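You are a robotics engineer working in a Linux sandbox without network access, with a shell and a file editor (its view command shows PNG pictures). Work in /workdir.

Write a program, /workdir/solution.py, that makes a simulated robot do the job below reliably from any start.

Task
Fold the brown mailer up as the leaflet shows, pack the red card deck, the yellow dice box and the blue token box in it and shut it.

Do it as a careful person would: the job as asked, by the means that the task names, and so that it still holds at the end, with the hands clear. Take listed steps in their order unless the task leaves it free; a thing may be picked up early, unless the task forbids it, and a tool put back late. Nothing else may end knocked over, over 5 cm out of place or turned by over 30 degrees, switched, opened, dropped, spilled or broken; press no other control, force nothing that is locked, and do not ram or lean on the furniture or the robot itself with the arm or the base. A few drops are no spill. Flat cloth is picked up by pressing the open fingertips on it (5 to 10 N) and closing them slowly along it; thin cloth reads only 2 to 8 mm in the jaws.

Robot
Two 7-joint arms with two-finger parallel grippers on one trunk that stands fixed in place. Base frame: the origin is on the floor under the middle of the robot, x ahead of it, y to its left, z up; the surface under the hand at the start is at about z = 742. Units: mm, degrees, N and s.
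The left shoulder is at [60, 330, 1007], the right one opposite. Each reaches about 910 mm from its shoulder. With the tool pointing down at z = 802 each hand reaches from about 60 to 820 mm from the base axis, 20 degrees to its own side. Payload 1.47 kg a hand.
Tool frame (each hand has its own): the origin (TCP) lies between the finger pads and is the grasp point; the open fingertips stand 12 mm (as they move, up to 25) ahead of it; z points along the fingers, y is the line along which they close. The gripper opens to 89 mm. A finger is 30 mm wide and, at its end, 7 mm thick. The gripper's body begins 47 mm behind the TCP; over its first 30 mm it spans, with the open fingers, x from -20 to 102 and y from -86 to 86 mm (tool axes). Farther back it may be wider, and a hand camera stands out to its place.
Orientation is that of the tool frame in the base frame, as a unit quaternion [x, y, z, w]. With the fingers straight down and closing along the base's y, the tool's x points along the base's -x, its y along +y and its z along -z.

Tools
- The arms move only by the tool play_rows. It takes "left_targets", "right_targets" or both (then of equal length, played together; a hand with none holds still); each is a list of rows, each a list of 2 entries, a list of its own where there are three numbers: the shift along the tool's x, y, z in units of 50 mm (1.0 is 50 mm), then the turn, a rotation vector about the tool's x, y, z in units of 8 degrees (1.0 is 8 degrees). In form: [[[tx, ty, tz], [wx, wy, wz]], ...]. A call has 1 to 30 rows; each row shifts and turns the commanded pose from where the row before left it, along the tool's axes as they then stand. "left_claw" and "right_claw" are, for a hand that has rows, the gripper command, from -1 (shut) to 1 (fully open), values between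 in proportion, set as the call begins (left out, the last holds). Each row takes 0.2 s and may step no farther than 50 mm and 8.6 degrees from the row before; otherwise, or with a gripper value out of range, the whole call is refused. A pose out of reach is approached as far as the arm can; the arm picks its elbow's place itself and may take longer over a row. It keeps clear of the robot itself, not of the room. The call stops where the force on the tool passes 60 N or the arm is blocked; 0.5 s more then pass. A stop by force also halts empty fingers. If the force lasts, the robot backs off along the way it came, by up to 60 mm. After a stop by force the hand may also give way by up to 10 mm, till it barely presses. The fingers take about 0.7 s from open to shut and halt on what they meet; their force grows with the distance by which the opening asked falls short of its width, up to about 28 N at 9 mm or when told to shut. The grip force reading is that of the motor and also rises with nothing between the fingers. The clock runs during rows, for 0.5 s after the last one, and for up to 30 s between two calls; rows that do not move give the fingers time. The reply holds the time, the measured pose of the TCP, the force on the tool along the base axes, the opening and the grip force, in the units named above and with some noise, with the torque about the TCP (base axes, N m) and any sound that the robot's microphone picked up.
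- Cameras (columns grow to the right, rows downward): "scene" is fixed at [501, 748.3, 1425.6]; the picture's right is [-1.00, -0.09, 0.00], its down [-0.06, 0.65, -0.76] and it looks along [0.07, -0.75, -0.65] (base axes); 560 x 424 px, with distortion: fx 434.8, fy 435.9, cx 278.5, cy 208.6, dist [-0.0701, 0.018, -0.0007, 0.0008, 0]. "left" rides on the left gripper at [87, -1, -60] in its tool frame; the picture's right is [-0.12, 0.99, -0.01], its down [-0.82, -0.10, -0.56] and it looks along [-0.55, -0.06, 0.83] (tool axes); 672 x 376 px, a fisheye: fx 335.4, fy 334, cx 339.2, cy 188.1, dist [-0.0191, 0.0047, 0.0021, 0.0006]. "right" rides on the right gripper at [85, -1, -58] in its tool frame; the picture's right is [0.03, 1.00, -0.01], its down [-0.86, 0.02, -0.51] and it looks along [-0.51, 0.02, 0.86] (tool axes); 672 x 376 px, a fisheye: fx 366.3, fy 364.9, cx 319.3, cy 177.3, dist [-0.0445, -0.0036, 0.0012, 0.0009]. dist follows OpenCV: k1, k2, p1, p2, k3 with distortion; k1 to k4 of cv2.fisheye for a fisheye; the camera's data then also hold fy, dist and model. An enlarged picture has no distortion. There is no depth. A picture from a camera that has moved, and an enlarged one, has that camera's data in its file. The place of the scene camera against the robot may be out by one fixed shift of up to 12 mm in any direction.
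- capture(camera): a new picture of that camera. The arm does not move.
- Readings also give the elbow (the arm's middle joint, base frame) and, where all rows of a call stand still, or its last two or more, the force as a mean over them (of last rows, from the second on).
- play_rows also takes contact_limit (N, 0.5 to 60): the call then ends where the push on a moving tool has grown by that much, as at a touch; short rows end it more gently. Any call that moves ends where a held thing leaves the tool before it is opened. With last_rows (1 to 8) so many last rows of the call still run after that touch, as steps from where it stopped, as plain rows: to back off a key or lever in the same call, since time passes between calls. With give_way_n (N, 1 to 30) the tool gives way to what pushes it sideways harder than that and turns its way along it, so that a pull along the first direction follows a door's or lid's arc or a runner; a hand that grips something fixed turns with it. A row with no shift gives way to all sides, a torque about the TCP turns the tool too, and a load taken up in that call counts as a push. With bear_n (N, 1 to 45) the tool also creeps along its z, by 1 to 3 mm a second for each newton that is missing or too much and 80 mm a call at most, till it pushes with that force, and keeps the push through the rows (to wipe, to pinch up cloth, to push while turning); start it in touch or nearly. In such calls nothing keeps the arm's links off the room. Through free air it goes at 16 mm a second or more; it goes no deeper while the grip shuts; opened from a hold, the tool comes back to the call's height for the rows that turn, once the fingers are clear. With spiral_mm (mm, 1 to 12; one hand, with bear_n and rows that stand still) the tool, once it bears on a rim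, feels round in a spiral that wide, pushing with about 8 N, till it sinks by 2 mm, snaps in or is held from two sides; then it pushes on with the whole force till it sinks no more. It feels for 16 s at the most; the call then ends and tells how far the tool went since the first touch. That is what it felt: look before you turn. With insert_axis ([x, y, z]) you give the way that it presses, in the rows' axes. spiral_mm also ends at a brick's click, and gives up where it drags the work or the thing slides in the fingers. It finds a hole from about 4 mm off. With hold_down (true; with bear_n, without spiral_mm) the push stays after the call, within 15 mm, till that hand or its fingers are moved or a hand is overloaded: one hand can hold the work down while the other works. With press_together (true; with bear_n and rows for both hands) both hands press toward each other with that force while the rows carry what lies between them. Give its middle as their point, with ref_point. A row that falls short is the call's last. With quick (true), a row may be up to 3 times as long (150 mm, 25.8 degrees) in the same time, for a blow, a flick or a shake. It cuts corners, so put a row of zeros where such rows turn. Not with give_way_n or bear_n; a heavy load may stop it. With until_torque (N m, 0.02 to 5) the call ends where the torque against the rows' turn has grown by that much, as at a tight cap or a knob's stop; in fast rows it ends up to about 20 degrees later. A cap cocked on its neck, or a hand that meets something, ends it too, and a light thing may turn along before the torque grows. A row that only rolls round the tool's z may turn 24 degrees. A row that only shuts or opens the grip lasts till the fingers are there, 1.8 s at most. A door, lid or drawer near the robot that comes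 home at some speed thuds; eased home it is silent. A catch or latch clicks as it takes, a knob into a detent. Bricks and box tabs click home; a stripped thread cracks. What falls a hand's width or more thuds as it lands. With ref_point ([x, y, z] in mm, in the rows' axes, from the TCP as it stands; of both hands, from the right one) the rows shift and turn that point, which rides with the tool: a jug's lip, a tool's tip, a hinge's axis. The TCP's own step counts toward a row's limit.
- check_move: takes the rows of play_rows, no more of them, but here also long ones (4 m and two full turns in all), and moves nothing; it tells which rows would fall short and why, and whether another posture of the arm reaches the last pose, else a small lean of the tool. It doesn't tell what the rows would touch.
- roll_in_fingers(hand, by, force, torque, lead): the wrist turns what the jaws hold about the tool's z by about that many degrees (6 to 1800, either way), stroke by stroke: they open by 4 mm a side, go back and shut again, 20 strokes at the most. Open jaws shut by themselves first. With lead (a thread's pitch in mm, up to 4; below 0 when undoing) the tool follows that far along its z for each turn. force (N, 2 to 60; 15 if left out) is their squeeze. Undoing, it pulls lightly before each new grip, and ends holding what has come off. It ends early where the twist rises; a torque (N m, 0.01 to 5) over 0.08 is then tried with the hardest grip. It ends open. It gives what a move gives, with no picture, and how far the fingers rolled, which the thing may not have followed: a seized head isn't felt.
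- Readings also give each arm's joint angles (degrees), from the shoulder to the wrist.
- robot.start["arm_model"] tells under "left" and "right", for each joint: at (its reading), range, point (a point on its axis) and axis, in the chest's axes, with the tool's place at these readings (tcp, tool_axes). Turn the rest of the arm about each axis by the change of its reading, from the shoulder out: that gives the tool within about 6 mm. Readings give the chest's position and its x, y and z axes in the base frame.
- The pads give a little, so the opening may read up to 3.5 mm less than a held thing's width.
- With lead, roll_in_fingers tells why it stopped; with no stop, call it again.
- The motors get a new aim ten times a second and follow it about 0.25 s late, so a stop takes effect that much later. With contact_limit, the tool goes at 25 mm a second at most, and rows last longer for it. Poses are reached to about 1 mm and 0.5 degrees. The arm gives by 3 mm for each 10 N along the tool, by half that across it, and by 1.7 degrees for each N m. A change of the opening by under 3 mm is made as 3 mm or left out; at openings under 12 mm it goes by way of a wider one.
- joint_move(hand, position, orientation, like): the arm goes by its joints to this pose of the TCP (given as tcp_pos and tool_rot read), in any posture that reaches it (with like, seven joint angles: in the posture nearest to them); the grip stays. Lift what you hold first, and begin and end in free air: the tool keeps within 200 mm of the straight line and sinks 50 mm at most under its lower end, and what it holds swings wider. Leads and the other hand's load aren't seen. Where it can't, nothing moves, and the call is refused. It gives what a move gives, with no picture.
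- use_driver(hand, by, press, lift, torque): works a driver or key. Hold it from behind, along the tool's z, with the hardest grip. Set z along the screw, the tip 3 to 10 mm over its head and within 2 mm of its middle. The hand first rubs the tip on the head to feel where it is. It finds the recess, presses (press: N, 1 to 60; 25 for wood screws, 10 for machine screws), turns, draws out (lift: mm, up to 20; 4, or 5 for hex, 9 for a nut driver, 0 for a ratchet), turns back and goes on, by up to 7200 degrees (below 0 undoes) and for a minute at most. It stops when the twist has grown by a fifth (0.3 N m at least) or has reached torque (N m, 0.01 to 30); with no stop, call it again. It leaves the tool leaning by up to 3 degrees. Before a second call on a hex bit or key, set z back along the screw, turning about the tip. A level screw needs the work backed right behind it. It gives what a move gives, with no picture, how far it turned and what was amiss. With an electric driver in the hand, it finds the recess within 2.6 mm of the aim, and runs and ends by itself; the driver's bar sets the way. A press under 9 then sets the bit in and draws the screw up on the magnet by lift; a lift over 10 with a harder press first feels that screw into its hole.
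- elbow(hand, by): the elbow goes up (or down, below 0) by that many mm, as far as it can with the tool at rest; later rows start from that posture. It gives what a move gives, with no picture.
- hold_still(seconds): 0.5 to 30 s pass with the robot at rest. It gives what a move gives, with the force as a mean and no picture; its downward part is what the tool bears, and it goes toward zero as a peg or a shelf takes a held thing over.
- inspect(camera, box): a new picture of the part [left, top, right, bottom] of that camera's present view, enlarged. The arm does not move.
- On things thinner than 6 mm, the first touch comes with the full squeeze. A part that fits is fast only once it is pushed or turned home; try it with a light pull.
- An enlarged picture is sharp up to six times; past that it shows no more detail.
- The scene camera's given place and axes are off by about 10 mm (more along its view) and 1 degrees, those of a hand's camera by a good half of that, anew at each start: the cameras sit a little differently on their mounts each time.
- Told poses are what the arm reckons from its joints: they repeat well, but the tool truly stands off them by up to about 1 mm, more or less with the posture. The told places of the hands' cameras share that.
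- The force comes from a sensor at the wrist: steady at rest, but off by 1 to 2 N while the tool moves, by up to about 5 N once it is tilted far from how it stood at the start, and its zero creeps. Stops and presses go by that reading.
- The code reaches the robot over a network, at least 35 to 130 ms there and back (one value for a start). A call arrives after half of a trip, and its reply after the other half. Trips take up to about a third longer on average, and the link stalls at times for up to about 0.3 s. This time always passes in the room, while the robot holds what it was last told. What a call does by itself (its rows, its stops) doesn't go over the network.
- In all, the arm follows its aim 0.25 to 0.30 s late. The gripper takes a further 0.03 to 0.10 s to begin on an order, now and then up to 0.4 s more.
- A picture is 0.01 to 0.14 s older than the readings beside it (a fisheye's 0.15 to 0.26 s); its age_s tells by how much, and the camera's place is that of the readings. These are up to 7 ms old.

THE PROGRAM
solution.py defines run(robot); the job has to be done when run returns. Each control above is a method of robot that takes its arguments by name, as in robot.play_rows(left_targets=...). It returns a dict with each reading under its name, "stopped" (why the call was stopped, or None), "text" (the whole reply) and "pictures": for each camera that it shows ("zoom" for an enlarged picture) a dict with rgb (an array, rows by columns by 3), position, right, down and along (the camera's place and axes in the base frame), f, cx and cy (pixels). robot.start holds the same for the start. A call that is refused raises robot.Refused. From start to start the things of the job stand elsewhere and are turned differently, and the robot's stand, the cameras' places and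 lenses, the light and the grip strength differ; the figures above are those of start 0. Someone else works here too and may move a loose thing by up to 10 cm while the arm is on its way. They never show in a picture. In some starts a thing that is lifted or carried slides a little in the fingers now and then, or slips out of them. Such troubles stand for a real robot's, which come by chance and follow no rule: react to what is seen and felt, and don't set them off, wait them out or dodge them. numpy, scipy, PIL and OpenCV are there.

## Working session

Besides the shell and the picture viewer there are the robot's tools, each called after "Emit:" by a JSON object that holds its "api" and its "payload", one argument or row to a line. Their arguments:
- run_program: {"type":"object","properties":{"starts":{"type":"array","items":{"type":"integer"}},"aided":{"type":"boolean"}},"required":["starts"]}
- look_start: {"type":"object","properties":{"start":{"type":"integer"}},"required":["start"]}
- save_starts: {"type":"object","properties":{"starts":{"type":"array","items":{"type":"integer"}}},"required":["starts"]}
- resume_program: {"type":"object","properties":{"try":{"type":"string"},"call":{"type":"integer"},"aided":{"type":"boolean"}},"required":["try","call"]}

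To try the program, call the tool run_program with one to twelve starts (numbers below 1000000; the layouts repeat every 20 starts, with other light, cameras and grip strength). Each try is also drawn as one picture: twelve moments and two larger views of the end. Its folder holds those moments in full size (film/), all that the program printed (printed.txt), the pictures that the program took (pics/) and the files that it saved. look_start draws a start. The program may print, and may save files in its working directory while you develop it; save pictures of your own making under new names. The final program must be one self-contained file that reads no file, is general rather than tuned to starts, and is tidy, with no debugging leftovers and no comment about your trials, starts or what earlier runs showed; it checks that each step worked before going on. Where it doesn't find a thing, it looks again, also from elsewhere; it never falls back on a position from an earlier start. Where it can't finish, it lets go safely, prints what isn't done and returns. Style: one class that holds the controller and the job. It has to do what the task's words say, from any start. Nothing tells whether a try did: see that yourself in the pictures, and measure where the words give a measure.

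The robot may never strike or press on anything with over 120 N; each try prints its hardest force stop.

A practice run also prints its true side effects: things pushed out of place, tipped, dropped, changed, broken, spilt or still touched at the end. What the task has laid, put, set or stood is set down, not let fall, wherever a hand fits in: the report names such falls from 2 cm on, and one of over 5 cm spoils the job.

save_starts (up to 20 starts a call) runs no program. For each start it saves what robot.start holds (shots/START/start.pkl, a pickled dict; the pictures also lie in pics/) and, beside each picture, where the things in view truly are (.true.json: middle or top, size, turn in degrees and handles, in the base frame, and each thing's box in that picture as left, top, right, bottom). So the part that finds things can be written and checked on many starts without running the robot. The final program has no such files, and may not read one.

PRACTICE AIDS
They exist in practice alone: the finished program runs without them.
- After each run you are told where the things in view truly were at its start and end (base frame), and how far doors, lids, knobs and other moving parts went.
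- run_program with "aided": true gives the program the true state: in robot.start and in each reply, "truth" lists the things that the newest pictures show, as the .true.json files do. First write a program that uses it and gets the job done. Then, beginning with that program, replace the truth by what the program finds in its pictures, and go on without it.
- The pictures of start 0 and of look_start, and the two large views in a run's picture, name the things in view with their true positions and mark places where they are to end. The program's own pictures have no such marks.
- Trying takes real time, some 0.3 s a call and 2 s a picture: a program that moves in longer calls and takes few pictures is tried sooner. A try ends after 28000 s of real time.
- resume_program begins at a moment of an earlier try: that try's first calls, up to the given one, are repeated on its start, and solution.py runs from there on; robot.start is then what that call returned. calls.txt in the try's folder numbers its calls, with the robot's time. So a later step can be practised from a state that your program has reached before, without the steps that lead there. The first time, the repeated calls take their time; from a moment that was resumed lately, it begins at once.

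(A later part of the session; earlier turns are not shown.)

```bash
cd /workdir && ./lg 080_start32 13 14 | sed 's/ [LR]\(WT\|IW\)=[0-9()]*//g' | cut -c1-200; grep "slide\|== [0-9]* " runs/066_start33/log.txt | sed 's/  */ /g' | cut -c1-70
```

```text
== 13 shutting the lid after call 0
[3 745s] steady r:[-3.7 -92.5 73.2] f[-4.9 -0.6 22.4] o0 LLW=97 L=53 RLW=95 TF=42 M=[1.9 0.6 1.6] -0 t0
[7 746s] LOOK 0.98 [496.3 -43.4 -1.4] err[-0.7 1.6 0.6] L=55 TF=40 LLW=90(97) RLW=90(95)
[11 758s] 87 l:[-34.4 55.9 90.1] f[-0.1 -0.5 2. ] o56 r:[-1.9 -94.8 72.7] f[-1.4 0.7 36.1] o0 LLW=97 L=86 RLW=95 TF=50 M=[8.8 -1.4 1.6] -3 t0
[13 765s] pressed l:[-34.8 55.6 87.9] f[-1.5 3.1 15.2] o56 r:[-1.8 -94.8 72.7] f[-1.7 0.4 36.2] o0 LLW=97 L=87 RLW=95 TF=36 M=[8.8 -1.4 1.6] -3 t0
[15 767s] flush True l:[-35.1 54.8 90.5] f[0.5 -1.1 2.1] o56 LLW=97 L=86 RLW=95 TF=40 M=[8.8 -1.4 1.6] -3 t0
[23 777s] LOOK 0.91 [499.5 -47.8 -4.3] err[-1.5 0.2 -0.3] L=56 TF=41 LLW=90(97) RLW=90(95)
[26 784s] steady r:[-3.1 -92.5 72.9] f[-3.8 -0.1 22.2] o0 LLW=97 L=54 RLW=95 TF=41 M=[3.4 1.1 1.6] 0 t0
[30 785s] LOOK 0.92 [501.6 -45.1 -3.8] err[-1.4 1.9 0.2] L=55 TF=40 LLW=90(97) RLW=90(95)
[34 798s] 87 l:[-34.4 56.4 90.1] f[-0. -0.8 2.4] o56 r:[-3.4 -95.6 72.8] f[-1.8 0.1 35.9] o0 LLW=97 L=86 RLW=95 TF=50 M=[7.5 -1.4 1.6] -2 t0
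[36 805s] pressed l:[-34.6 56.5 88.1] f[-3.3 3.5 15.9] o56 r:[-3.3 -95.9 72.8] f[-2.6 -0.2 38.4] o0 LLW=97 L=87 RLW=95 TF=36 M=[7.5 -1.4 1.6] -2 t0
[38 807s] flush True l:[-35. 54.8 90.8] f[-0.2 -1. 1.8] o56 LLW=97 L=86 RLW=95 TF=40 M=[7.5 -1.4 1.6] -2 t0
[46 817s] LOOK 0.94 [503.2 -51. -6.2] err[-1.8 0. -0.2] L=56 TF=41 LLW=90(97) RLW=90(95)
[49 824s] steady r:[-4.8 -91.9 73. ] f[-4.7 -1.2 22.8] o0 LLW=97 L=54 RLW=95 TF=42 M=[2.7 1.3 1.6] 0 t0
[53 826s] LOOK 0.96 [504.7 -48.8 -5.6] err[-1.3 1.2 0.4] L=56 TF=40 LLW=90(97) RLW=90(95)
[57 838s] 87 l:[-34.3 55.3 90. ] f[-0.3 -0. 3.5] o56 r:[-3.9 -93.8 73.2] f[-2.3 0.7 36.1] o0 LLW=97 L=86 RLW=95 TF=50 M=[7.4 -1.5 1.6] -2 t0
[59 845s] pressed l:[-34.5 55.4 88. ] f[-2.7 3.4 15. ] o56 r:[-3.9 -93.8 73.3] f[-3.7 -0.3 38.6] o0 LLW=97 L=87 RLW=95 TF=37 M=[7.4 -1.5 1.6] -2 t0
[61 848s] flush True l:[-35.1 54.8 90.7] f[-1.9 0.2 2.2] o56 LLW=97 L=86 RLW=95 TF=40 M=[7.4 -1.5 1.6] -2 t0
[69 857s] LOOK 0.97 [507.3 -56.9 -8.5] err[-1.7 0.1 0.5] L=56 TF=41 LLW=90(97) RLW=90(95)
Traceback (most recent call last):
RuntimeError: the lid does not stay shut

[69 857s] RETRY l:[-123.5 202.4 320.4] f[-0.9 -0.9 0.2] o0 r:[-61.6 -213.1 320. ] f[0.1 0.5 0.3] o0 LLW=97 L=54 RLW=95 TF=42 M=[1.7 0.1 1.6] -0 t0
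[-94.9 26.6 133.7 112.7 -19.1 86.6 -122.7] [-108.4 34.6 136.8 117.2 -22.7 89.6 -131.8]
[73 859s] LOOK 0.97 [507.4 -56.9 -8.6] err[-1.6 0.1 0.4] L=56 TF=40 LLW=90(97) RLW=90(95)
[76 867s] steady r:[-3.6 -92.2 73. ] f[-4.8 -0.9 22.4] o0 LLW=97 L=54 RLW=95 TF=42 M=[2.4 1.2 1.6] 1 t0
[80 868s] LOOK 0.97 [508.7 -54.9 -8.1] err[-1.3 1.1 -0.1] L=56 TF=40 LLW=90(97) RLW=90(95)
[84 881s] 87 l:[-33.8 56.6 90.3] f[-0.6 -1.4 2.3] o56 r:[-2. -93.7 73. ] f[-3.3 0.3 38.5] o0 LLW=97 L=86 RLW=95 TF=51 M=[8.5 -0.9 1.6] -2 t0
[86 887s] pressed l:[-33.5 56.6 87.9] f[-3. 3. 15.9] o56 r:[-2. -93.8 73. ] f[-2.6 0.4 37.9] o0 LLW=97 L=87 RLW=95 TF=37 M=[8.5 -0.9 1.6] -2 t0
[88 890s] flush True l:[-35. 55.4 90. ] f[-0.8 -0.8 1.8] o56 LLW=97 L=86 RLW=95 TF=40 M=[8.5 -0.9 1.6] -2 t0
[96 899s] LOOK 0.97 [510.3 -62.6 -11. ] err[-1.7 0.4 0. ] L=56 TF=41 LLW=90(97) RLW=90(95)
[99 907s] steady r:[-2.9 -91.5 73.1] f[-5.1 -1.4 23. ] o0 LLW=97 L=54 RLW=95 TF=42 M=[2.6 1.1 1.6] -0 t0
[103 908s] LOOK 0.98 [512.3 -60.5 -10.4] err[-0.7 1.5 0.6] L=56 TF=41 LLW=90(97) RLW=90(95)
[107 921s] 87 l:[-34.8 54.7 90.3] f[-0.4 -1.3 2. ] o56 r:[-2.5 -93.3 73. ] f[-2.7 1.1 36.2] o0 LLW=97 L=86 RLW=95 TF=50 M=[7.1 -1.3 1.6] -2 t0
[109 927s] pressed l:[-34.9 55. 88.1] f[-3.4 2.9 15.7] o56 r:[-2.5 -93.4 72.9] f[-2.2 1.3 35.6] o0 LLW=97 L=87 RLW=95 TF=37 M=[7.1 -1.3 1.6] -2 t0
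 # 111 ['stopped in row 4 (left hand): the force on the tool changed by as much as was asked; the commanded p']
[111 930s] flush False l:[-34.8 55.5 91.4] f[-1.7 -1.7 1.8] o56 LLW=97 L=85 RLW=95 TF=40 M=[7.1 -1.3 1.6] -2 t0
[113 936s] pressed l:[-34.5 54.9 87.6] f[-6.7 5.5 25.6] o56 r:[-2.4 -93.4 72.9] f[-2.4 1.8 37.5] o0 LLW=97 L=87 RLW=95 TF=30 M=[7.1 -1.3 1.6] -2 t0
[115 938s] flush True l:[-34.9 55.1 90.7] f[0.1 -0.9 1.8] o56 LLW=97 L=85 RLW=95 TF=40 M=[7.1 -1.3 1.6] -2 t0
[123 948s] LOOK 0.99 [513.1 -69.6 -12.9] err[-1.9 -0.6 0.1] L=56 TF=39 LLW=90(97) RLW=90(95)
[126 956s] steady r:[-3.5 -92.6 72.8] f[-5. -1.7 23.2] o0 LLW=97 L=55 RLW=95 TF=42 M=[1.7 1. 1.6] -0 t0
[130 957s] LOOK 0.97 [514.4 -67.4 -12.7] err[-0.6 1.6 0.3] L=56 TF=40 LLW=90(97) RLW=90(95)
[134 971s] 87 l:[-34.2 54.2 90.2] f[-0.6 -1.3 2.1] o56 r:[-1.6 -94.9 72.9] f[-3.2 0. 38.4] o0 LLW=97 L=86 RLW=95 TF=51 M=[8. -0.9 1.6] -2 t0
[136 978s] pressed l:[-34.3 54.3 87.9] f[-3.7 3.1 17. ] o56 r:[-1.5 -95.2 72.8] f[-2.5 -0.3 37.9] o0 LLW=97 L=87 RLW=95 TF=35 M=[8. -0.9 1.6] -2 t0
[138 980s] flush True l:[-34.8 54.3 89.4] f[-1.4 -2.1 1.6] o56 LLW=97 L=87 RLW=95 TF=40 M=[8. -0.9 1.6] -2 t0
[146 990s] LOOK 0.98 [517.4 -72.2 -15. ] err[-1.6 -0.2 0. ] L=56 TF=40 LLW=90(97) RLW=90(95)
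Traceback (most recent call last):
RuntimeError: the lid does not stay shut

[146 990s] RETRY l:[-144.8 183.1 319.7] f[-0.8 -1.4 0.3] o0 r:[-37. -222.2 320. ] f[-0.4 0.2 -0.2] o0 LLW=97 L=55 RLW=95 TF=42 M=[1.5 0.6 1.6] -0 t0
[-86. 25.6 127.3 109.8 -20.1 86.4 -120.6] [-110. 34. 135.4 116.4 -23.1 89.3 -134.9]
[150 992s] LOOK 0.97 [517.5 -72.2 -15. ] err[-1.5 -0.2 -0. ] L=56 TF=39 LLW=90(97) RLW=90(95)
[153 999s] steady r:[-4.6 -91.6 73. ] f[-4.3 -1.2 21.9] o0 LLW=97 L=54 RLW=95 TF=42 M=[2.1 1.8 1.6] 0 t0
[157 1000s] LOOK 0.98 [519.4 -70. -14.6] err[-0.6 1. 0.4] L=56 TF=41 LLW=89(97) RLW=90(95)
[161 1014s] 87 l:[-33.5 55.6 90. ] f[-0.7 -1.2 2.3] o56 r:[-3. -93.5 73. ] f[-2.6 0.6 38.2] o0 LLW=97 L=86 RLW=95 TF=50 M=[8.1 -1. 1.6] -2 t0
[163 1020s] pressed l:[-33.6 55.6 87.9] f[-3.7 2.4 15.8] o56 r:[-3. -93.5 72.9] f[-2. 0.9 37.6] o0 LLW=97 L=87 RLW=95 TF=36 M=[8.1 -1. 1.6] -2 t0
 # 165 ['stopped in row 4 (left hand): the force on the tool changed by as much as was asked; the commanded p']
[165 1023s] flush False l:[-34.4 55.4 91.4] f[-1.1 -1.8 1.6] o56 LLW=97 L=85 RLW=95 TF=40 M=[8.1 -1. 1.6] -2 t0
[167 1030s] pressed l:[-33.4 55.3 87.4] f[-6.6 5.5 25.8] o56 r:[-2.9 -93.7 72.9] f[-1.7 1. 37.2] o0 LLW=97 L=87 RLW=95 TF=30 M=[8.1 -1. 1.6] -2 t0
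[169 1033s] flush True l:[-35.1 54.2 90.5] f[0.6 -1.3 2.1] o56 LLW=97 L=86 RLW=95 TF=40 M=[8.1 -1. 1.6] -2 t0
[177 1043s] LOOK 0.98 [520.8 -78.9 -17.5] err[-1.2 0.1 0.5] L=57 TF=37(42) LLW=90(97) RLW=90(95)
[180 1051s] steady r:[-3.2 -91.9 73. ] f[-5. -1.2 22.9] o0 LLW=97 L=55 RLW=95 TF=42 M=[1.9 1.5 1.6] 0 t0
[184 1052s] LOOK 0.98 [522.4 -77.1 -17.1] err[-0.6 0.9 -0.1] L=56 TF=40 LLW=89(97) RLW=89(95)
[188 1065s] 87 l:[-34.9 55.5 90.2] f[-0.6 -0.5 1.8] o56 r:[-1.2 -93.4 73. ] f[-2.8 -0.7 38.2] o0 LLW=97 L=86 RLW=95 TF=50 M=[8.1 -0.6 1.6] -2 t0
[190 1072s] pressed l:[-35. 55.2 88. ] f[-3.9 3. 15.7] o56 r:[-1.2 -93.5 73. ] f[-2.3 -0.3 37.7] o0 LLW=97 L=87 RLW=95 TF=36 M=[8.1 -0.6 1.6] -2 t0
[192 1074s] flush True l:[-34.5 54.7 90.5] f[-1.9 -1.7 1.6] o56 LLW=97 L=86 RLW=95 TF=40 M=[8.1 -0.6 1.6] -2 t0
[200 1084s] LOOK 0.89 [523.2 -85.9 -19.9] err[-1.8 0.1 0.1] L=58(55) TF=15(42) LLW=90(97) RLW=89(95)
[203 1092s] steady r:[-4.3 -91.3 73. ] f[-4.8 -1.8 22.4] o0 LLW=97 L=55 RLW=95 TF=42 M=[2.6 0.8 1.6] -0 t0
[207 1093s] LOOK 0.93 [525. -83.9 -19.6] err[-1. 2.1 0.4] L=56 TF=31(42) LLW=89(97) RLW=89(95)
[211 1106s] 87 l:[-35.6 55. 90. ] f[-0.6 -0.6 2.6] o56 r:[-2.7 -92.4 73. ] f[-2.6 -0.7 38.3] o0 LLW=97 L=86 RLW=95 TF=48 M=[6.7 -0.9 1.6] -2 t0
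[213 1113s] pressed l:[-35.4 55.2 88.4] f[-4.4 2.9 16.8] o56 r:[-2.7 -92.5 72.9] f[-2.1 -0.5 37.9] o0 LLW=97 L=87 RLW=95 TF=36 M=[6.7 -0.9 1.6] -2 t0
 # 215 ['stopped in row 3 (left hand): the force on the tool changed by as much as was asked; the commanded p']
[215 1115s] flush False l:[-35.2 54.7 98. ] f[-0.9 -0.8 0.1] o56 LLW=97 L=80 RLW=95 TF=40 M=[6.7 -0.9 1.6] -2 t0
[217 1122s] pressed l:[-34.4 54.8 87.8] f[-7.1 4. 24.6] o56 r:[-2.7 -92.5 72.9] f[-1.7 -0.3 37.6] o0 LLW=97 L=87 RLW=95 TF=31 M=[7.6 -0.6 1.6] -2 t0
[219 1123s] flush True l:[-34.8 54.5 90.7] f[-0.7 -1.8 1.5] o56 LLW=97 L=86 RLW=95 TF=40 M=[7.6 -0.6 1.6] -2 t0
[227 1134s] LOOK 0.92 [524.7 -93.2 -21.9] err[-1.3 -0.2 0.1] L=58(55) TF=13(42) LLW=90(97) RLW=89(95)
Traceback (most recent call last):
RuntimeError: the lid does not stay shut

[227 1134s] RETRY l:[-164.8 170.1 319.9] f[-0.4 -1.2 0.1] o0 r:[-8.4 -219.7 319.9] f[-0.5 0.2 -0.3] o0 LLW=97 L=55 RLW=95 TF=42 M=[1.1 0.6 1.6] -0 t0
[-72.4 27.8 118.2 105.8 -24.2 88.4 -116.2] [-110.3 33.2 133.1 115. -23.6 89.1 -137.7]
[231 1136s] LOOK 0.98 [525.1 -93.2 -22. ] err[-0.9 -0.2 -0. ] L=57 TF=33(42) LLW=89(97) RLW=89(95)
[234 1144s] steady r:[-4.3 -91.6 72.9] f[-4.8 -2.6 23.3] o0 LLW=97 L=55 RLW=95 TF=42 M=[1.6 0.9 1.6] 0 t0
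[238 1145s] LOOK 0.96 [526.4 -91.4 -21.8] err[-0.6 1.6 0.2] L=56 TF=39(42) LLW=89(97) RLW=89(95)
[242 1158s] 87 l:[-34.2 55.9 90.1] f[-0.4 -0.8 3.6] o56 r:[-2.1 -92.2 72.9] f[-2.1 0.6 38. ] o0 LLW=97 L=86 RLW=95 TF=48 M=[7.4 -0.8 1.6] -2 t0
[244 1165s] pressed l:[-34. 55.6 88.3] f[-5.1 2.3 16.1] o56 r:[-2.1 -92.2 72.9] f[-1.5 1. 37.4] o0 LLW=97 L=87 RLW=95 TF=36 M=[7.4 -0.8 1.6] -2 t0
[246 1167s] flush True l:[-35. 56.1 91.5] f[-0.4 -1. 1.5] o56 LLW=97 L=85 RLW=95 TF=40 M=[7.4 -0.8 1.6] -2 t0
[254 1178s] LOOK 1.00 [526.9 -100.2 -24.3] err[-1.1 0.8 0.7] L=56 TF=40 LLW=90(97) RLW=90(95)
[257 1186s] steady r:[-1.1 -91. 72.9] f[-5.7 -1.5 22.2] o0 LLW=97 L=54 RLW=95 TF=42 M=[4.1 1. 1.6] 0 t0
[261 1187s] LOOK 0.96 [530.5 -98.7 -24.2] err[-0.5 2.3 -0.2] L=56 TF=41 LLW=90(97) RLW=90(95)
[265 1200s] 87 l:[-34.6 54.7 90.3] f[1. -1.1 1.6] o56 r:[-0.7 -93. 73. ] f[-3.2 -0.2 37. ] o0 LLW=97 L=86 RLW=95 TF=50 M=[7.7 -1.3 1.6] -2 t0
[267 1207s] pressed l:[-34.5 55. 88.3] f[-3.8 2.2 15.5] o56 r:[-0.7 -93. 73.1] f[-2.5 0.2 36.5] o0 LLW=97 L=87 RLW=95 TF=37 M=[7.7 -1.3 1.6] -2 t0
[269 1209s] flush True l:[-35.1 54.7 90. ] f[-1.5 -1.5 1.4] o56 LLW=97 L=87 RLW=95 TF=40 M=[7.7 -1.3 1.6] -2 t0
[277 1220s] LOOK 1.00 [527.9 -108.2 -26.6] err[-1.1 0.8 0.4] L=57 TF=40 LLW=90(97) RLW=90(95)
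[280 1227s] steady r:[-1.7 -90.8 72.9] f[-6.1 -1.7 22.1] o0 LLW=97 L=54 RLW=95 TF=42 M=[3.6 2. 1.6] -0 t0
[284 1228s] LOOK 0.97 [531.9 -106.2 -26.6] err[-0.1 1.8 0.4] L=56 TF=41 LLW=90(97) RLW=90(95)
[288 1242s] 87 l:[-34.7 55.8 90.2] f[-0.2 -0.8 2.3] o56 r:[-0.9 -93.4 73.2] f[-3.7 -1.4 37.8] o0 LLW=97 L=86 RLW=95 TF=50 M=[8.5 -1.2 1.6] -2 t0
[290 1248s] pressed l:[-34.5 55.8 88.5] f[-4.5 2. 15.6] o55 r:[-0.9 -93.4 73.3] f[-2.7 -1. 37.1] o0 LLW=97 L=87 RLW=95 TF=36 M=[8.5 -1.2 1.6] -2 t0
[292 1251s] flush True l:[-34.9 55.8 90.6] f[-1.7 -1.2 1.8] o56 LLW=97 L=86 RLW=95 TF=40 M=[8.5 -1.2 1.6] -2 t0
[300 1261s] LOOK 0.98 [530. -115.2 -29.5] err[-1. 0.8 0.5] L=57 TF=40 LLW=90(97) RLW=90(95)
Traceback (most recent call last):
RuntimeError: the lid does not stay shut

[300 1261s] RETRY l:[-184.7 147.2 320.1] f[-0.2 -1.2 0.2] o0 r:[22.3 -218.5 320. ] f[-0.8 0.4 -0.4] o0 LLW=97 L=55 RLW=95 TF=42 M=[1.2 -0.2 1.6] -0 t0
[-64.4 26.5 112.4 102.7 -24.6 88.3 -114.9] [-111.8 33. 131.5 114.1 -23.9 89.1 -141. ]
[300 1261s] TROUBLE the lid does not stay shut l:[-184.7 147.2 320.1] f[-0.2 -1.2 0.2] o0 r:[22.3 -218.5 320. ] f[-0.8 0.4 -0.4] o0 LLW=97 L=55 RLW=95 TF=42 M=[1.2 -0.2 1.6] -0 t0
[-64.4 26.5 112.4 102.7 -24.6 88.3 -114.9] [-111.8 33. 131.5 114.1 -23.9 89.1 -141. ]
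== 0 finding the mailer after call 0
== 1 raising the front wall after call 33
[38 54s] slide red card deck to [ 535. -355. 733.5] M=[-0.4 1. 1.5] -0
[52 71s] slide red card deck to [ 535. -355. 733.5] M=[-0.3 0.9 1.5] -
[66 87s] slide red card deck to [ 535. -355. 733.5] M=[-0.4 0.9 1.5] -
[80 104s] slide red card deck to [ 535. -355. 733.5] M=[-0.4 0.8 1.5] 
[94 120s] slide red card deck to [ 535. -355. 733.5] M=[-0.4 0.9 1.5] 
[108 137s] slide red card deck to [ 535. -355. 733.5] M=[-0.4 1. 1.5] 
[122 153s] slide red card deck to [ 535. -355. 733.5] M=[-0.3 0.7 1.5]
== 2 raising the back wall after call 167
[172 234s] slide red card deck to [ 535. -355. 733.5] FW=94 LFE=-44 RF
[186 250s] slide red card deck to [ 535. -355. 733.5] FW=94 LFE=-44 RF
[200 266s] slide red card deck to [ 535. -355. 733.5] FW=94 LFE=-44 RF
[214 282s] slide red card deck to [ 535. -355. 733.5] FW=94 LFE=-44 RF
[228 298s] slide red card deck to [ 535. -355. 733.5] FW=94 LFE=-44 RF
[242 315s] slide red card deck to [ 535. -355. 733.5] FW=94 LFE=-44 RF
[256 331s] slide red card deck to [ 535. -355. 733.5] FW=94 LFE=-44 RF
== 3 folding the left ears after call 314
== 4 folding the right ears after call 344
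== 5 rolling the right side wall after call 377
== 6 rolling the left side wall after call 419
== 7 setting the mailer down after call 477
== 8 packing the red card deck after call 489
== 9 packing the yellow dice box after call 518
== 10 packing the blue token box after call 547
== 11 folding the right wing after call 577
== 12 folding the left wing after call 605
== 13 shutting the lid after call 636
```

```bash
cd /workdir && wc -l head.py ctl.py see.py job.py tail.py dev.py && cat head.py ctl.py
```

```text
  153 head.py
  205 ctl.py
  293 see.py
  850 job.py
   55 tail.py
   54 dev.py
 1610 total
"""Folds the brown mailer as its leaflet shows, packs the three boxes in it and shuts it.

The mailer's frame has its origin on the table under the middle of the base panel, X toward the lid, Y to
the left. A hinged model of the blank, fitted to its outline in the pictures, tells where that frame is and
how far each crease stands folded.
"""
import re

import cv2
import numpy as np
from scipy.spatial.transform import Rotation as Rot

LEFT, RIGHT = 1, -1
NAME = {LEFT: 'left', RIGHT: 'right'}
END = {-1: 'front', 1: 'back'}
SIDE = ('outer wall', 'wall top', 'inner wall')
X, Y, Z = np.eye(3)
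TIP = np.array([0.0, 0.0, 25.0])  # the shut fingertips in the tool frame
POSTURE = [-91, 50, 116, 133, -44, 76, 2]  # joints of either arm, elbow out, from which postures are sought
SHOULDER = np.array([60.0, 330.0, 1007.0])  # the left one
ELBOW_ROOM = 540.0  # how far to the right of robot and work the elbow may go
ELBOW_FOLD = 172.0  # the elbow's angle at which the wrist comes too near the shoulder
STRIDE = 56.0  # the opening with which the fingers straddle lid and tuck flap
PLACE = {'x': 15, 'y': 15, 'turn': 8}  # what a look leaves free, and how far it may be out
MAILER = 'brown mailer'
# The things to pack, from the bottom of the stack up, with their rough sizes.
ITEMS = {'red card deck': (91, 58, 16), 'yellow dice box': (84, 36, 16), 'blue token box': (73, 50, 16)}
# Colours as (least hue, most hue, least strength, most strength) of the log colour ratios against grey.
COLOURS = {MAILER: (32, 74, 0.14, 0.6), 'red card deck': (-15, 27, 0.4, 3),
           'blue token box': (-155, -105, 0.3, 3), 'yellow dice box': (68, 95, 0.6, 3)}


def V(*a):
    return np.array(a, float)


def sin(deg):
    return np.sin(np.radians(deg))


def cos(deg):
    return np.cos(np.radians(deg))


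def tan(deg):
    return np.tan(np.radians(deg))


def unit(v):
    return np.asarray(v, float) / np.maximum(np.linalg.norm(v, axis=-1, keepdims=True), 1e-9)


def turn(axis, deg):
    return cv2.Rodrigues(unit(axis) * np.radians(deg))[0]


def aim(z, x):
    """Tool axes with the fingers along z and the camera as near to x as that allows."""
    z = unit(z)
    x = unit(x - z * (x @ z))
    return np.column_stack([x, np.cross(z, x), z])


def lean(side, camera, out=0.0, near=0.0):
    """Fingers down, then the wrist leant out to the hand's side and toward the robot."""
    return turn(Y, -near) @ turn(X, -side * out) @ aim(-Z, camera)


def span(a, b, step):
    """Even steps from a to b, both included."""
    return np.linspace(a, b, int(np.ceil(np.linalg.norm(np.subtract(b, a)) / step)) + 1)


def setback(opening):
    """How far the fingertips stand behind their shut place at this opening."""
    return 55.0 - np.sqrt(55.0 ** 2 - (opening / 2 - 9.0) ** 2)


def stand_off(normal, R):
    """How far the middle of the shut fingertips stays from the mid-plane of a card that they touch."""
    x, y, z = np.abs(normal @ R)
    return 1.5 + 9.5 * x + 5.5 * (np.hypot(x, z) - z) + 7 * y


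def oblong(x0, x1, y0, y1):
    return V((x0, y0, 0), (x1, y0, 0), (x1, y1, 0), (x0, y1, 0))


def table_grid(height, pixel):
    """Points of a level plane in the base frame, as far as the work can lie."""
    return np.stack(np.meshgrid(np.arange(150, 1150, pixel), np.arange(-750, 750, pixel), [height], indexing='ij'), -1)[:, :, 0]


def gripper_balls(opening):
    """Balls (x, y, z, radius) that fill the gripper and its camera, in the tool frame."""
    g, tip = opening / 2, TIP[2] - setback(opening)
    rods = [((0, -25, -67, 20), (0, 25, -67, 20)), ((0, -15, -110, 36), (0, 15, -110, 36)),
            ((0, 0, -135, 42), (0, 0, -265, 42)), ((93, 0, -70, 21), (35, 0, -118, 9))]
    for s in (1, -1):
        rods += [((x, s * (g + 3.5), tip - 3.5, 3.5), (x, s * (g + 6), tip - 38, 5)) for x in (-11, -4, 4, 11)]
        for x in (-7, 7):
            root, knuckle = (x, s * (g + 10), tip - 42, 8), (x, s * (g + 34), tip - 61, 9)
            rods += [(root, knuckle), (knuckle, (x, s * 42, -85, 12)), (root, (x, s * 20, -75, 8))]
    return np.vstack([span(a, b, 1.2 * a[3]) for a, b in rods])


def blank(L, W, H):
    """The panels of the flat blank: name -> (parent, point on the crease, way out from it, outline)."""
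    panels = {}

    def add(name, parent, point, out, outline):
        """The outline is given as (distance out from the crease, place along it); half of it if mirrored."""
        if min(along for _, along in outline) > 0 and not name.endswith(('ear', 'wing')):
            outline = outline + [(d, -along) for d, along in reversed(outline)]
        across = np.abs(np.cross(Z, out))
        panels[name] = parent, point, out, np.array([point + d * out + along * across for d, along in outline])

    wall, lid, ear, wing = L / 2 - 3.3, L / 2 - 11.5, 0.455 * W, H - 9.7
    add('base', None, V(W / 2, 0, 1.5), -X, [(0, L / 2), (W, L / 2)])  # it rocks up when the lid outweighs it
    add('front wall', 'base', V(-W / 2, 0, 1.5), -X, [(0, wall), (H - 0.8, wall)])
    add('back wall', 'base', V(W / 2, 0, 1.5), X, [(0, wall), (H, wall)])
    add('lid', 'back wall', V(W / 2 + H, 0, 1.5), X, [(0, lid), (W - 4.5, lid)])
    add('tuck flap', 'lid', V(1.5 * W + H - 4.5, 0, 1.5), X,
        [(0, lid - 4.8)] + [(H - 28 + 22 * sin(a), lid - 26.8 + 22 * cos(a)) for a in (0, 30, 60, 90)])
    for s, side in NAME.items():
        add(f'{side} outer wall', 'base', V(0, s * L / 2, 1.5), s * Y, [(0, W / 2 + 1.3), (H, W / 2 + 1.3)])
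        add(f'{side} wall top', f'{side} outer wall', V(0, s * (L / 2 + H), 1.5), s * Y, [(0, W / 2 - 4), (6.7, W / 2 - 4)])
        add(f'{side} inner wall', f'{side} wall top', V(0, s * (L / 2 + H + 6.7), 1.5), s * Y,
            [(0, W / 2 - 4), (H - 2.7, W / 2 - 6.5)])
        add(f'{side} lid wing', 'lid', V(W / 2 + H, s * lid, 1.5), s * Y,
            [(f * wing, 3 + 0.42 * W * f ** 2.15) for f in (0, 0.3, 0.55, 0.8, 1)] + [(wing, 0.8 * W - 10), (0, W - 10.7)])
        for e, end in END.items():
            add(f'{side} {end} ear', f'{end} wall', V(e * W / 2, s * wall, 1.5), s * Y,
                [(0, e * 1.5), (ear, e * 1.5), (ear, e * (H - 19)), (ear / 2, e * (H - 3.7)), (0, e * (H - 3))])
    return panels


def folded(state):
    """The corners and the inner normal of each panel, with the creases as the state has them."""
    moves, out = {None: (np.eye(3), np.zeros(3))}, {}
    for name, (parent, point, way, outline) in blank(state['L'], state['W'], state['H']).items():
        R, t = moves[parent]
        Q = R @ turn((way[1], -way[0], 0), state.get(name, 0.0))
        moves[name] = Q, R @ point + t - Q @ point
        out[name] = outline @ Q.T + moves[name][1], Q[:, 2]
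    return out


def sample(image, uv):
    uv = np.asarray(uv, np.float32)
    return cv2.remap(image, uv.reshape(-1, uv.shape[-2], 2), None, cv2.INTER_LINEAR).reshape(uv.shape[:-1] + image.shape[2:])


class Job:
    """The controller of both arms, the sight of the work, and the steps of the job."""

    def __init__(self, robot):
        self.robot = robot
        self.now = robot.start
        self.arms = robot.start['arm_model']
        self.state = {'x': 0.0, 'y': 0.0, 'turn': 0.0, 'table': 742.0, 'L': 200.0, 'W': 116.0, 'H': 70.0}
        self.grey, self.aimed, self.packed = {}, {}, []
        self.locked = ['base']  # the panels that cannot move any more
        self.edge, self.home = None, self.origin
        self.holder = None  # the hand that holds the front wall
        self.trusted = {'scene', *NAME.values()}  # the cameras whose pictures count
        self.carrying = False
        self.heard = ''
        self.sync(LEFT, RIGHT)

    L = property(lambda self: self.state['L'])
    W = property(lambda self: self.state['W'])
    H = property(lambda self: self.state['H'])
    table = property(lambda self: self.state['table'])
    walled = property(lambda self: all(f'{side} inner wall' in self.locked for side in NAME.values()))
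    origin = property(lambda self: V(self.state['x'], self.state['y'], self.table))
    axes = property(lambda self: turn(Z, self.state['turn']))

    # ---- controller: poses are (place of the shut fingertips, tool axes) in the mailer's frame

    def call(self, control, **arguments):
        self.now = getattr(self.robot, control)(**arguments)
        self.heard += ' '.join(re.findall('heard: .*', self.now['text']))

    def read(self, hand, what):
        return np.array(self.now[f'{NAME[hand]}_{what}'], float)

    def sync(self, *hands):
        for hand in hands:
            self.aimed[hand] = self.read(hand, 'tcp_pos'), Rot.from_quat(self.read(hand, 'tool_rot')).as_matrix()

    def local(self, p, R):
        return self.axes.T @ (p - self.origin), self.axes.T @ R

    def world(self, p, R):
        """The TCP and the tool's axes in the base frame."""
        return self.origin + self.axes @ (p - R @ TIP), self.axes @ R

    def pose(self, hand):
        p, R = self.aimed[hand]
        return self.local(p + R @ TIP, R)

    def tip(self, hand):
        R = Rot.from_quat(self.read(hand, 'tool_rot')).as_matrix()
        return self.local(self.read(hand, 'tcp_pos') + R @ TIP, R)[0]

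    def force(self, hand):
        mean = f'{NAME[hand]}_mean force' in self.now
        return self.axes.T @ self.read(hand, 'mean force' if mean else 'contact_force')

    def go(self, paths, claws=None, step=40.0, still=0, **options):
        """Play the hands through their waypoints together. True if they got to the end."""
        paths = {h: [p] if isinstance(p, tuple) else list(p) for h, p in paths.items()}
        last = {h: self.pose(h) for h in paths}
        dense = {h: [] for h in paths}
        for i in range(max(map(len, paths.values()))):
            goal = {h: path[min(i, len(path) - 1)] for h, path in paths.items()}
            spin = {h: Rot.from_matrix(last[h][1].T @ goal[h][1]).as_rotvec() for h in paths}
            n = int(np.ceil(max(max(np.linalg.norm(goal[h][0] - last[h][0]) / step,
                                    np.degrees(np.linalg.norm(spin[h])) / 8.3, 0.1) for h in paths)))
            for h in paths:
                for f in np.arange(1, n + 1) / n:
                    R = last[h][1] @ Rot.from_rotvec(spin[h] * f).as_matrix()
                    dense[h].append(self.world(last[h][0] + (goal[h][0] - last[h][0]) * f, R))
            last = goal
        dense = {h: poses + poses[-1:] * still for h, poses in dense.items()}
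        first = 0
        while first < max(map(len, dense.values())):
            call = dict(options)
            for h, poses in dense.items():
                rows = []
                for q, Q in poses[first:first + 30]:
                    p, R = self.aimed[h]
                    rows.append([(R.T @ (q - p) / 50).tolist(),
                                 (Rot.from_matrix(R.T @ Q).as_rotvec(degrees=True) / 8).tolist()])
                    self.aimed[h] = q, Q
                call[f'{NAME[h]}_targets'] = rows
                if claws and h in claws:
                    call[f'{NAME[h]}_claw'] = float(np.clip(claws[h] / 44.5 - 1, -1, 1))
            self.call('play_rows', **call)
            if self.now['stopped'] or 'out of reach' in self.now['text']:
                self.sync(*paths)
                parted = re.search(r'row (\d+) \((\w+).*left the tool', self.now['stopped'] or '')
                if not parted or self.carrying or parted[2] == NAME.get(self.holder):
                    return False
                first += int(parted[1]) - 1  # the fingers only came off card that they had touched
                return self.go({h: [self.local(p + R @ TIP, R) for p, R in poses[first:]]
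                                for h, poses in dense.items()}, **options)
            first += 30
        return True

    def move(self, paths, claws=None, **options):
        """A move through free air, which has to get there."""
        if not self.go(paths, claws, still=1, **options):
            raise RuntimeError(f"a move fell short ({self.now['stopped'] or 'out of reach'})")
        self.sync(*paths)

    def shifted(self, hand, by):
        p, R = self.pose(hand)
        return p + by, R

    def grip(self, hand, opening):
        self.go({hand: self.pose(hand)}, {hand: opening})

    def wait(self, seconds):
        end = self.now['time'] + seconds
        while self.now['time'] < end - 0.2:
            self.call('hold_still', seconds=max(0.5, end - self.now['time']))

    def bear(self, hand, newtons, way=-Z):
        """Press and stay so while the other hand works."""
        down = self.pose(hand)[1].T @ unit(way)
        self.go({hand: self.pose(hand)}, still=5, bear_n=newtons, hold_down=True, insert_axis=down.tolist())
        self.sync(hand)

    def skeleton(self, hand, joints):
        """The TCP, the tool's axes and each joint's point and axis at these joint angles (base frame)."""
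        arm = self.arms[NAME[hand]]
        R, t, points, axes = np.eye(3), V(*self.now['chest position']), [], []
        for point, axis, angle in zip(arm['point'], arm['axis'], joints - V(*arm['at'])):
            points.append(R @ point + t)
            axes.append(R @ unit(axis))
            R = R @ turn(axis, angle)
            t = points[-1] - R @ point
        return R @ arm['tcp'] + t, R @ np.transpose(arm['tool_axes']), np.array(points), np.array(axes)

    def follow(self, hand, joints, pose, swivel=None):
        """The joints with which the arm gets to a pose, moving least or swinging its elbow out by an angle.

        Also how much room it keeps on the way: to its joints' ends, to a stretched or locked posture, to the side.
        """
        tcp, R = self.world(*pose)
        first, start = self.skeleton(hand, joints)[:2]
        spin, room = Rot.from_matrix(R @ start.T).as_rotvec(), []
        low, high = np.transpose(self.arms[NAME[hand]]['range'])
        n = 15 if swivel is not None else int(max(np.linalg.norm(tcp - first) / 40, np.linalg.norm(spin) / 0.15)) + 1
        for f in np.minimum(np.arange(1, 1.6 * n + 1) / n, 1):
            p, Q, points, axes = self.skeleton(hand, joints)
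            miss = np.r_[(first + f * (tcp - first) - p) / 300, cv2.Rodrigues(cv2.Rodrigues(f * spin)[0] @ start @ Q.T)[0][:, 0]]
            J = np.vstack([np.cross(axes, p - points).T / 300, axes.T])
            room.append(min(*(joints - low), *(high - joints), ELBOW_FOLD - joints[3], 150 * np.linalg.svd(J, compute_uv=False)[-1],
                            (points[3:5, 1].min() - min(self.home[1], 0) + ELBOW_ROOM) / 2))
            if swivel is not None:
                reach = unit(points[4] - points[1])
                out = hand * unit(np.cross(Z, reach))
                swing = cos(swivel) * out - sin(swivel) * hand * np.cross(reach, out)
                miss = np.r_[miss, -f * ((points[3] - points[1]) @ swing) / 400]
                J = np.vstack([J, np.cross(axes, points[3] - points) @ swing * (np.arange(7) < 3) / 400])
            joints = joints + np.degrees(J.T @ np.linalg.solve(J @ J.T + 2e-3 * np.eye(len(J)), miss))
        return joints, (min(room) if swivel is None else room[-1]) - 1000 * np.abs(miss[:6]).max()

    def plan(self, hand, path, swivel=30):
        """The posture for a path's first pose from which the arm follows the rest best: (its merit, its joints)."""
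        found = []
        for change in (0, 12, -12, 24, -24, 36, -40, -60):
            like, least = joints, _ = self.follow(hand, V(*POSTURE), path[0], swivel + change)
            for pose in path[1:]:
                joints, room = self.follow(hand, joints, pose)
                least = min(least, room)
            found.append((min(least, 15) - abs(change) / 10, like.tolist()))
            if least > 15:
                break
        return max(found)

    def travel(self, hand, pose, then=(), swivel=30, tries=3):
        """Go by the joints through free air, into a posture that suits the poses to come."""
        like = self.plan(hand, [pose, *then], swivel)[1]
        if np.abs(like - self.read(hand, 'joint angles')).max() > 2:
            tcp, R = self.world(*pose)
            try:
                self.call('joint_move', hand=NAME[hand], position=tcp.tolist(), like=like,
                          orientation=Rot.from_matrix(R).as_quat().tolist())
            except self.robot.Refused:  # aim higher and farther out, where the arm is less cramped
                if tries == 1:
                    raise
                p = pose[0] + 20 * unit(self.from_shoulder(hand, pose[0])) + 30 * Z
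                self.travel(hand, (p, pose[1]), [pose, *then], swivel - 10, tries - 1)
            self.sync(hand)

    def approach(self, hand, path, opening, then=(), swivel=30):
        """Travel to a path's first pose and move along the rest of it."""
        self.travel(hand, path[0], [*path[1:], *then], swivel)
        self.move({hand: path[1:]}, {hand: opening})

    def rest(self, *hands):
        for hand in sorted(hands, key=lambda h: -h * self.origin[1]):
            p, R = self.rest_pose(hand)
            if np.linalg.norm(self.tip(hand) - p) > 25 or np.abs(self.pose(hand)[1] - R).max() > 0.1:
                self.travel(hand, (p, R))

    def rest_pose(self, hand):
        """Where the hand waits, with its camera overlooking the work."""
        p = V(np.clip(self.origin[0] - 90, 410, 520), np.clip(self.origin[1] + hand * 210, -350, 350), self.table + 320)
        return self.local(p, aim(-Z, -X - hand * 0.25 * Y))

    def from_shoulder(self, hand, p):
        return (p - self.axes.T @ (SHOULDER * V(1, hand, 1) - self.origin)) * V(1, 1, 0)
```

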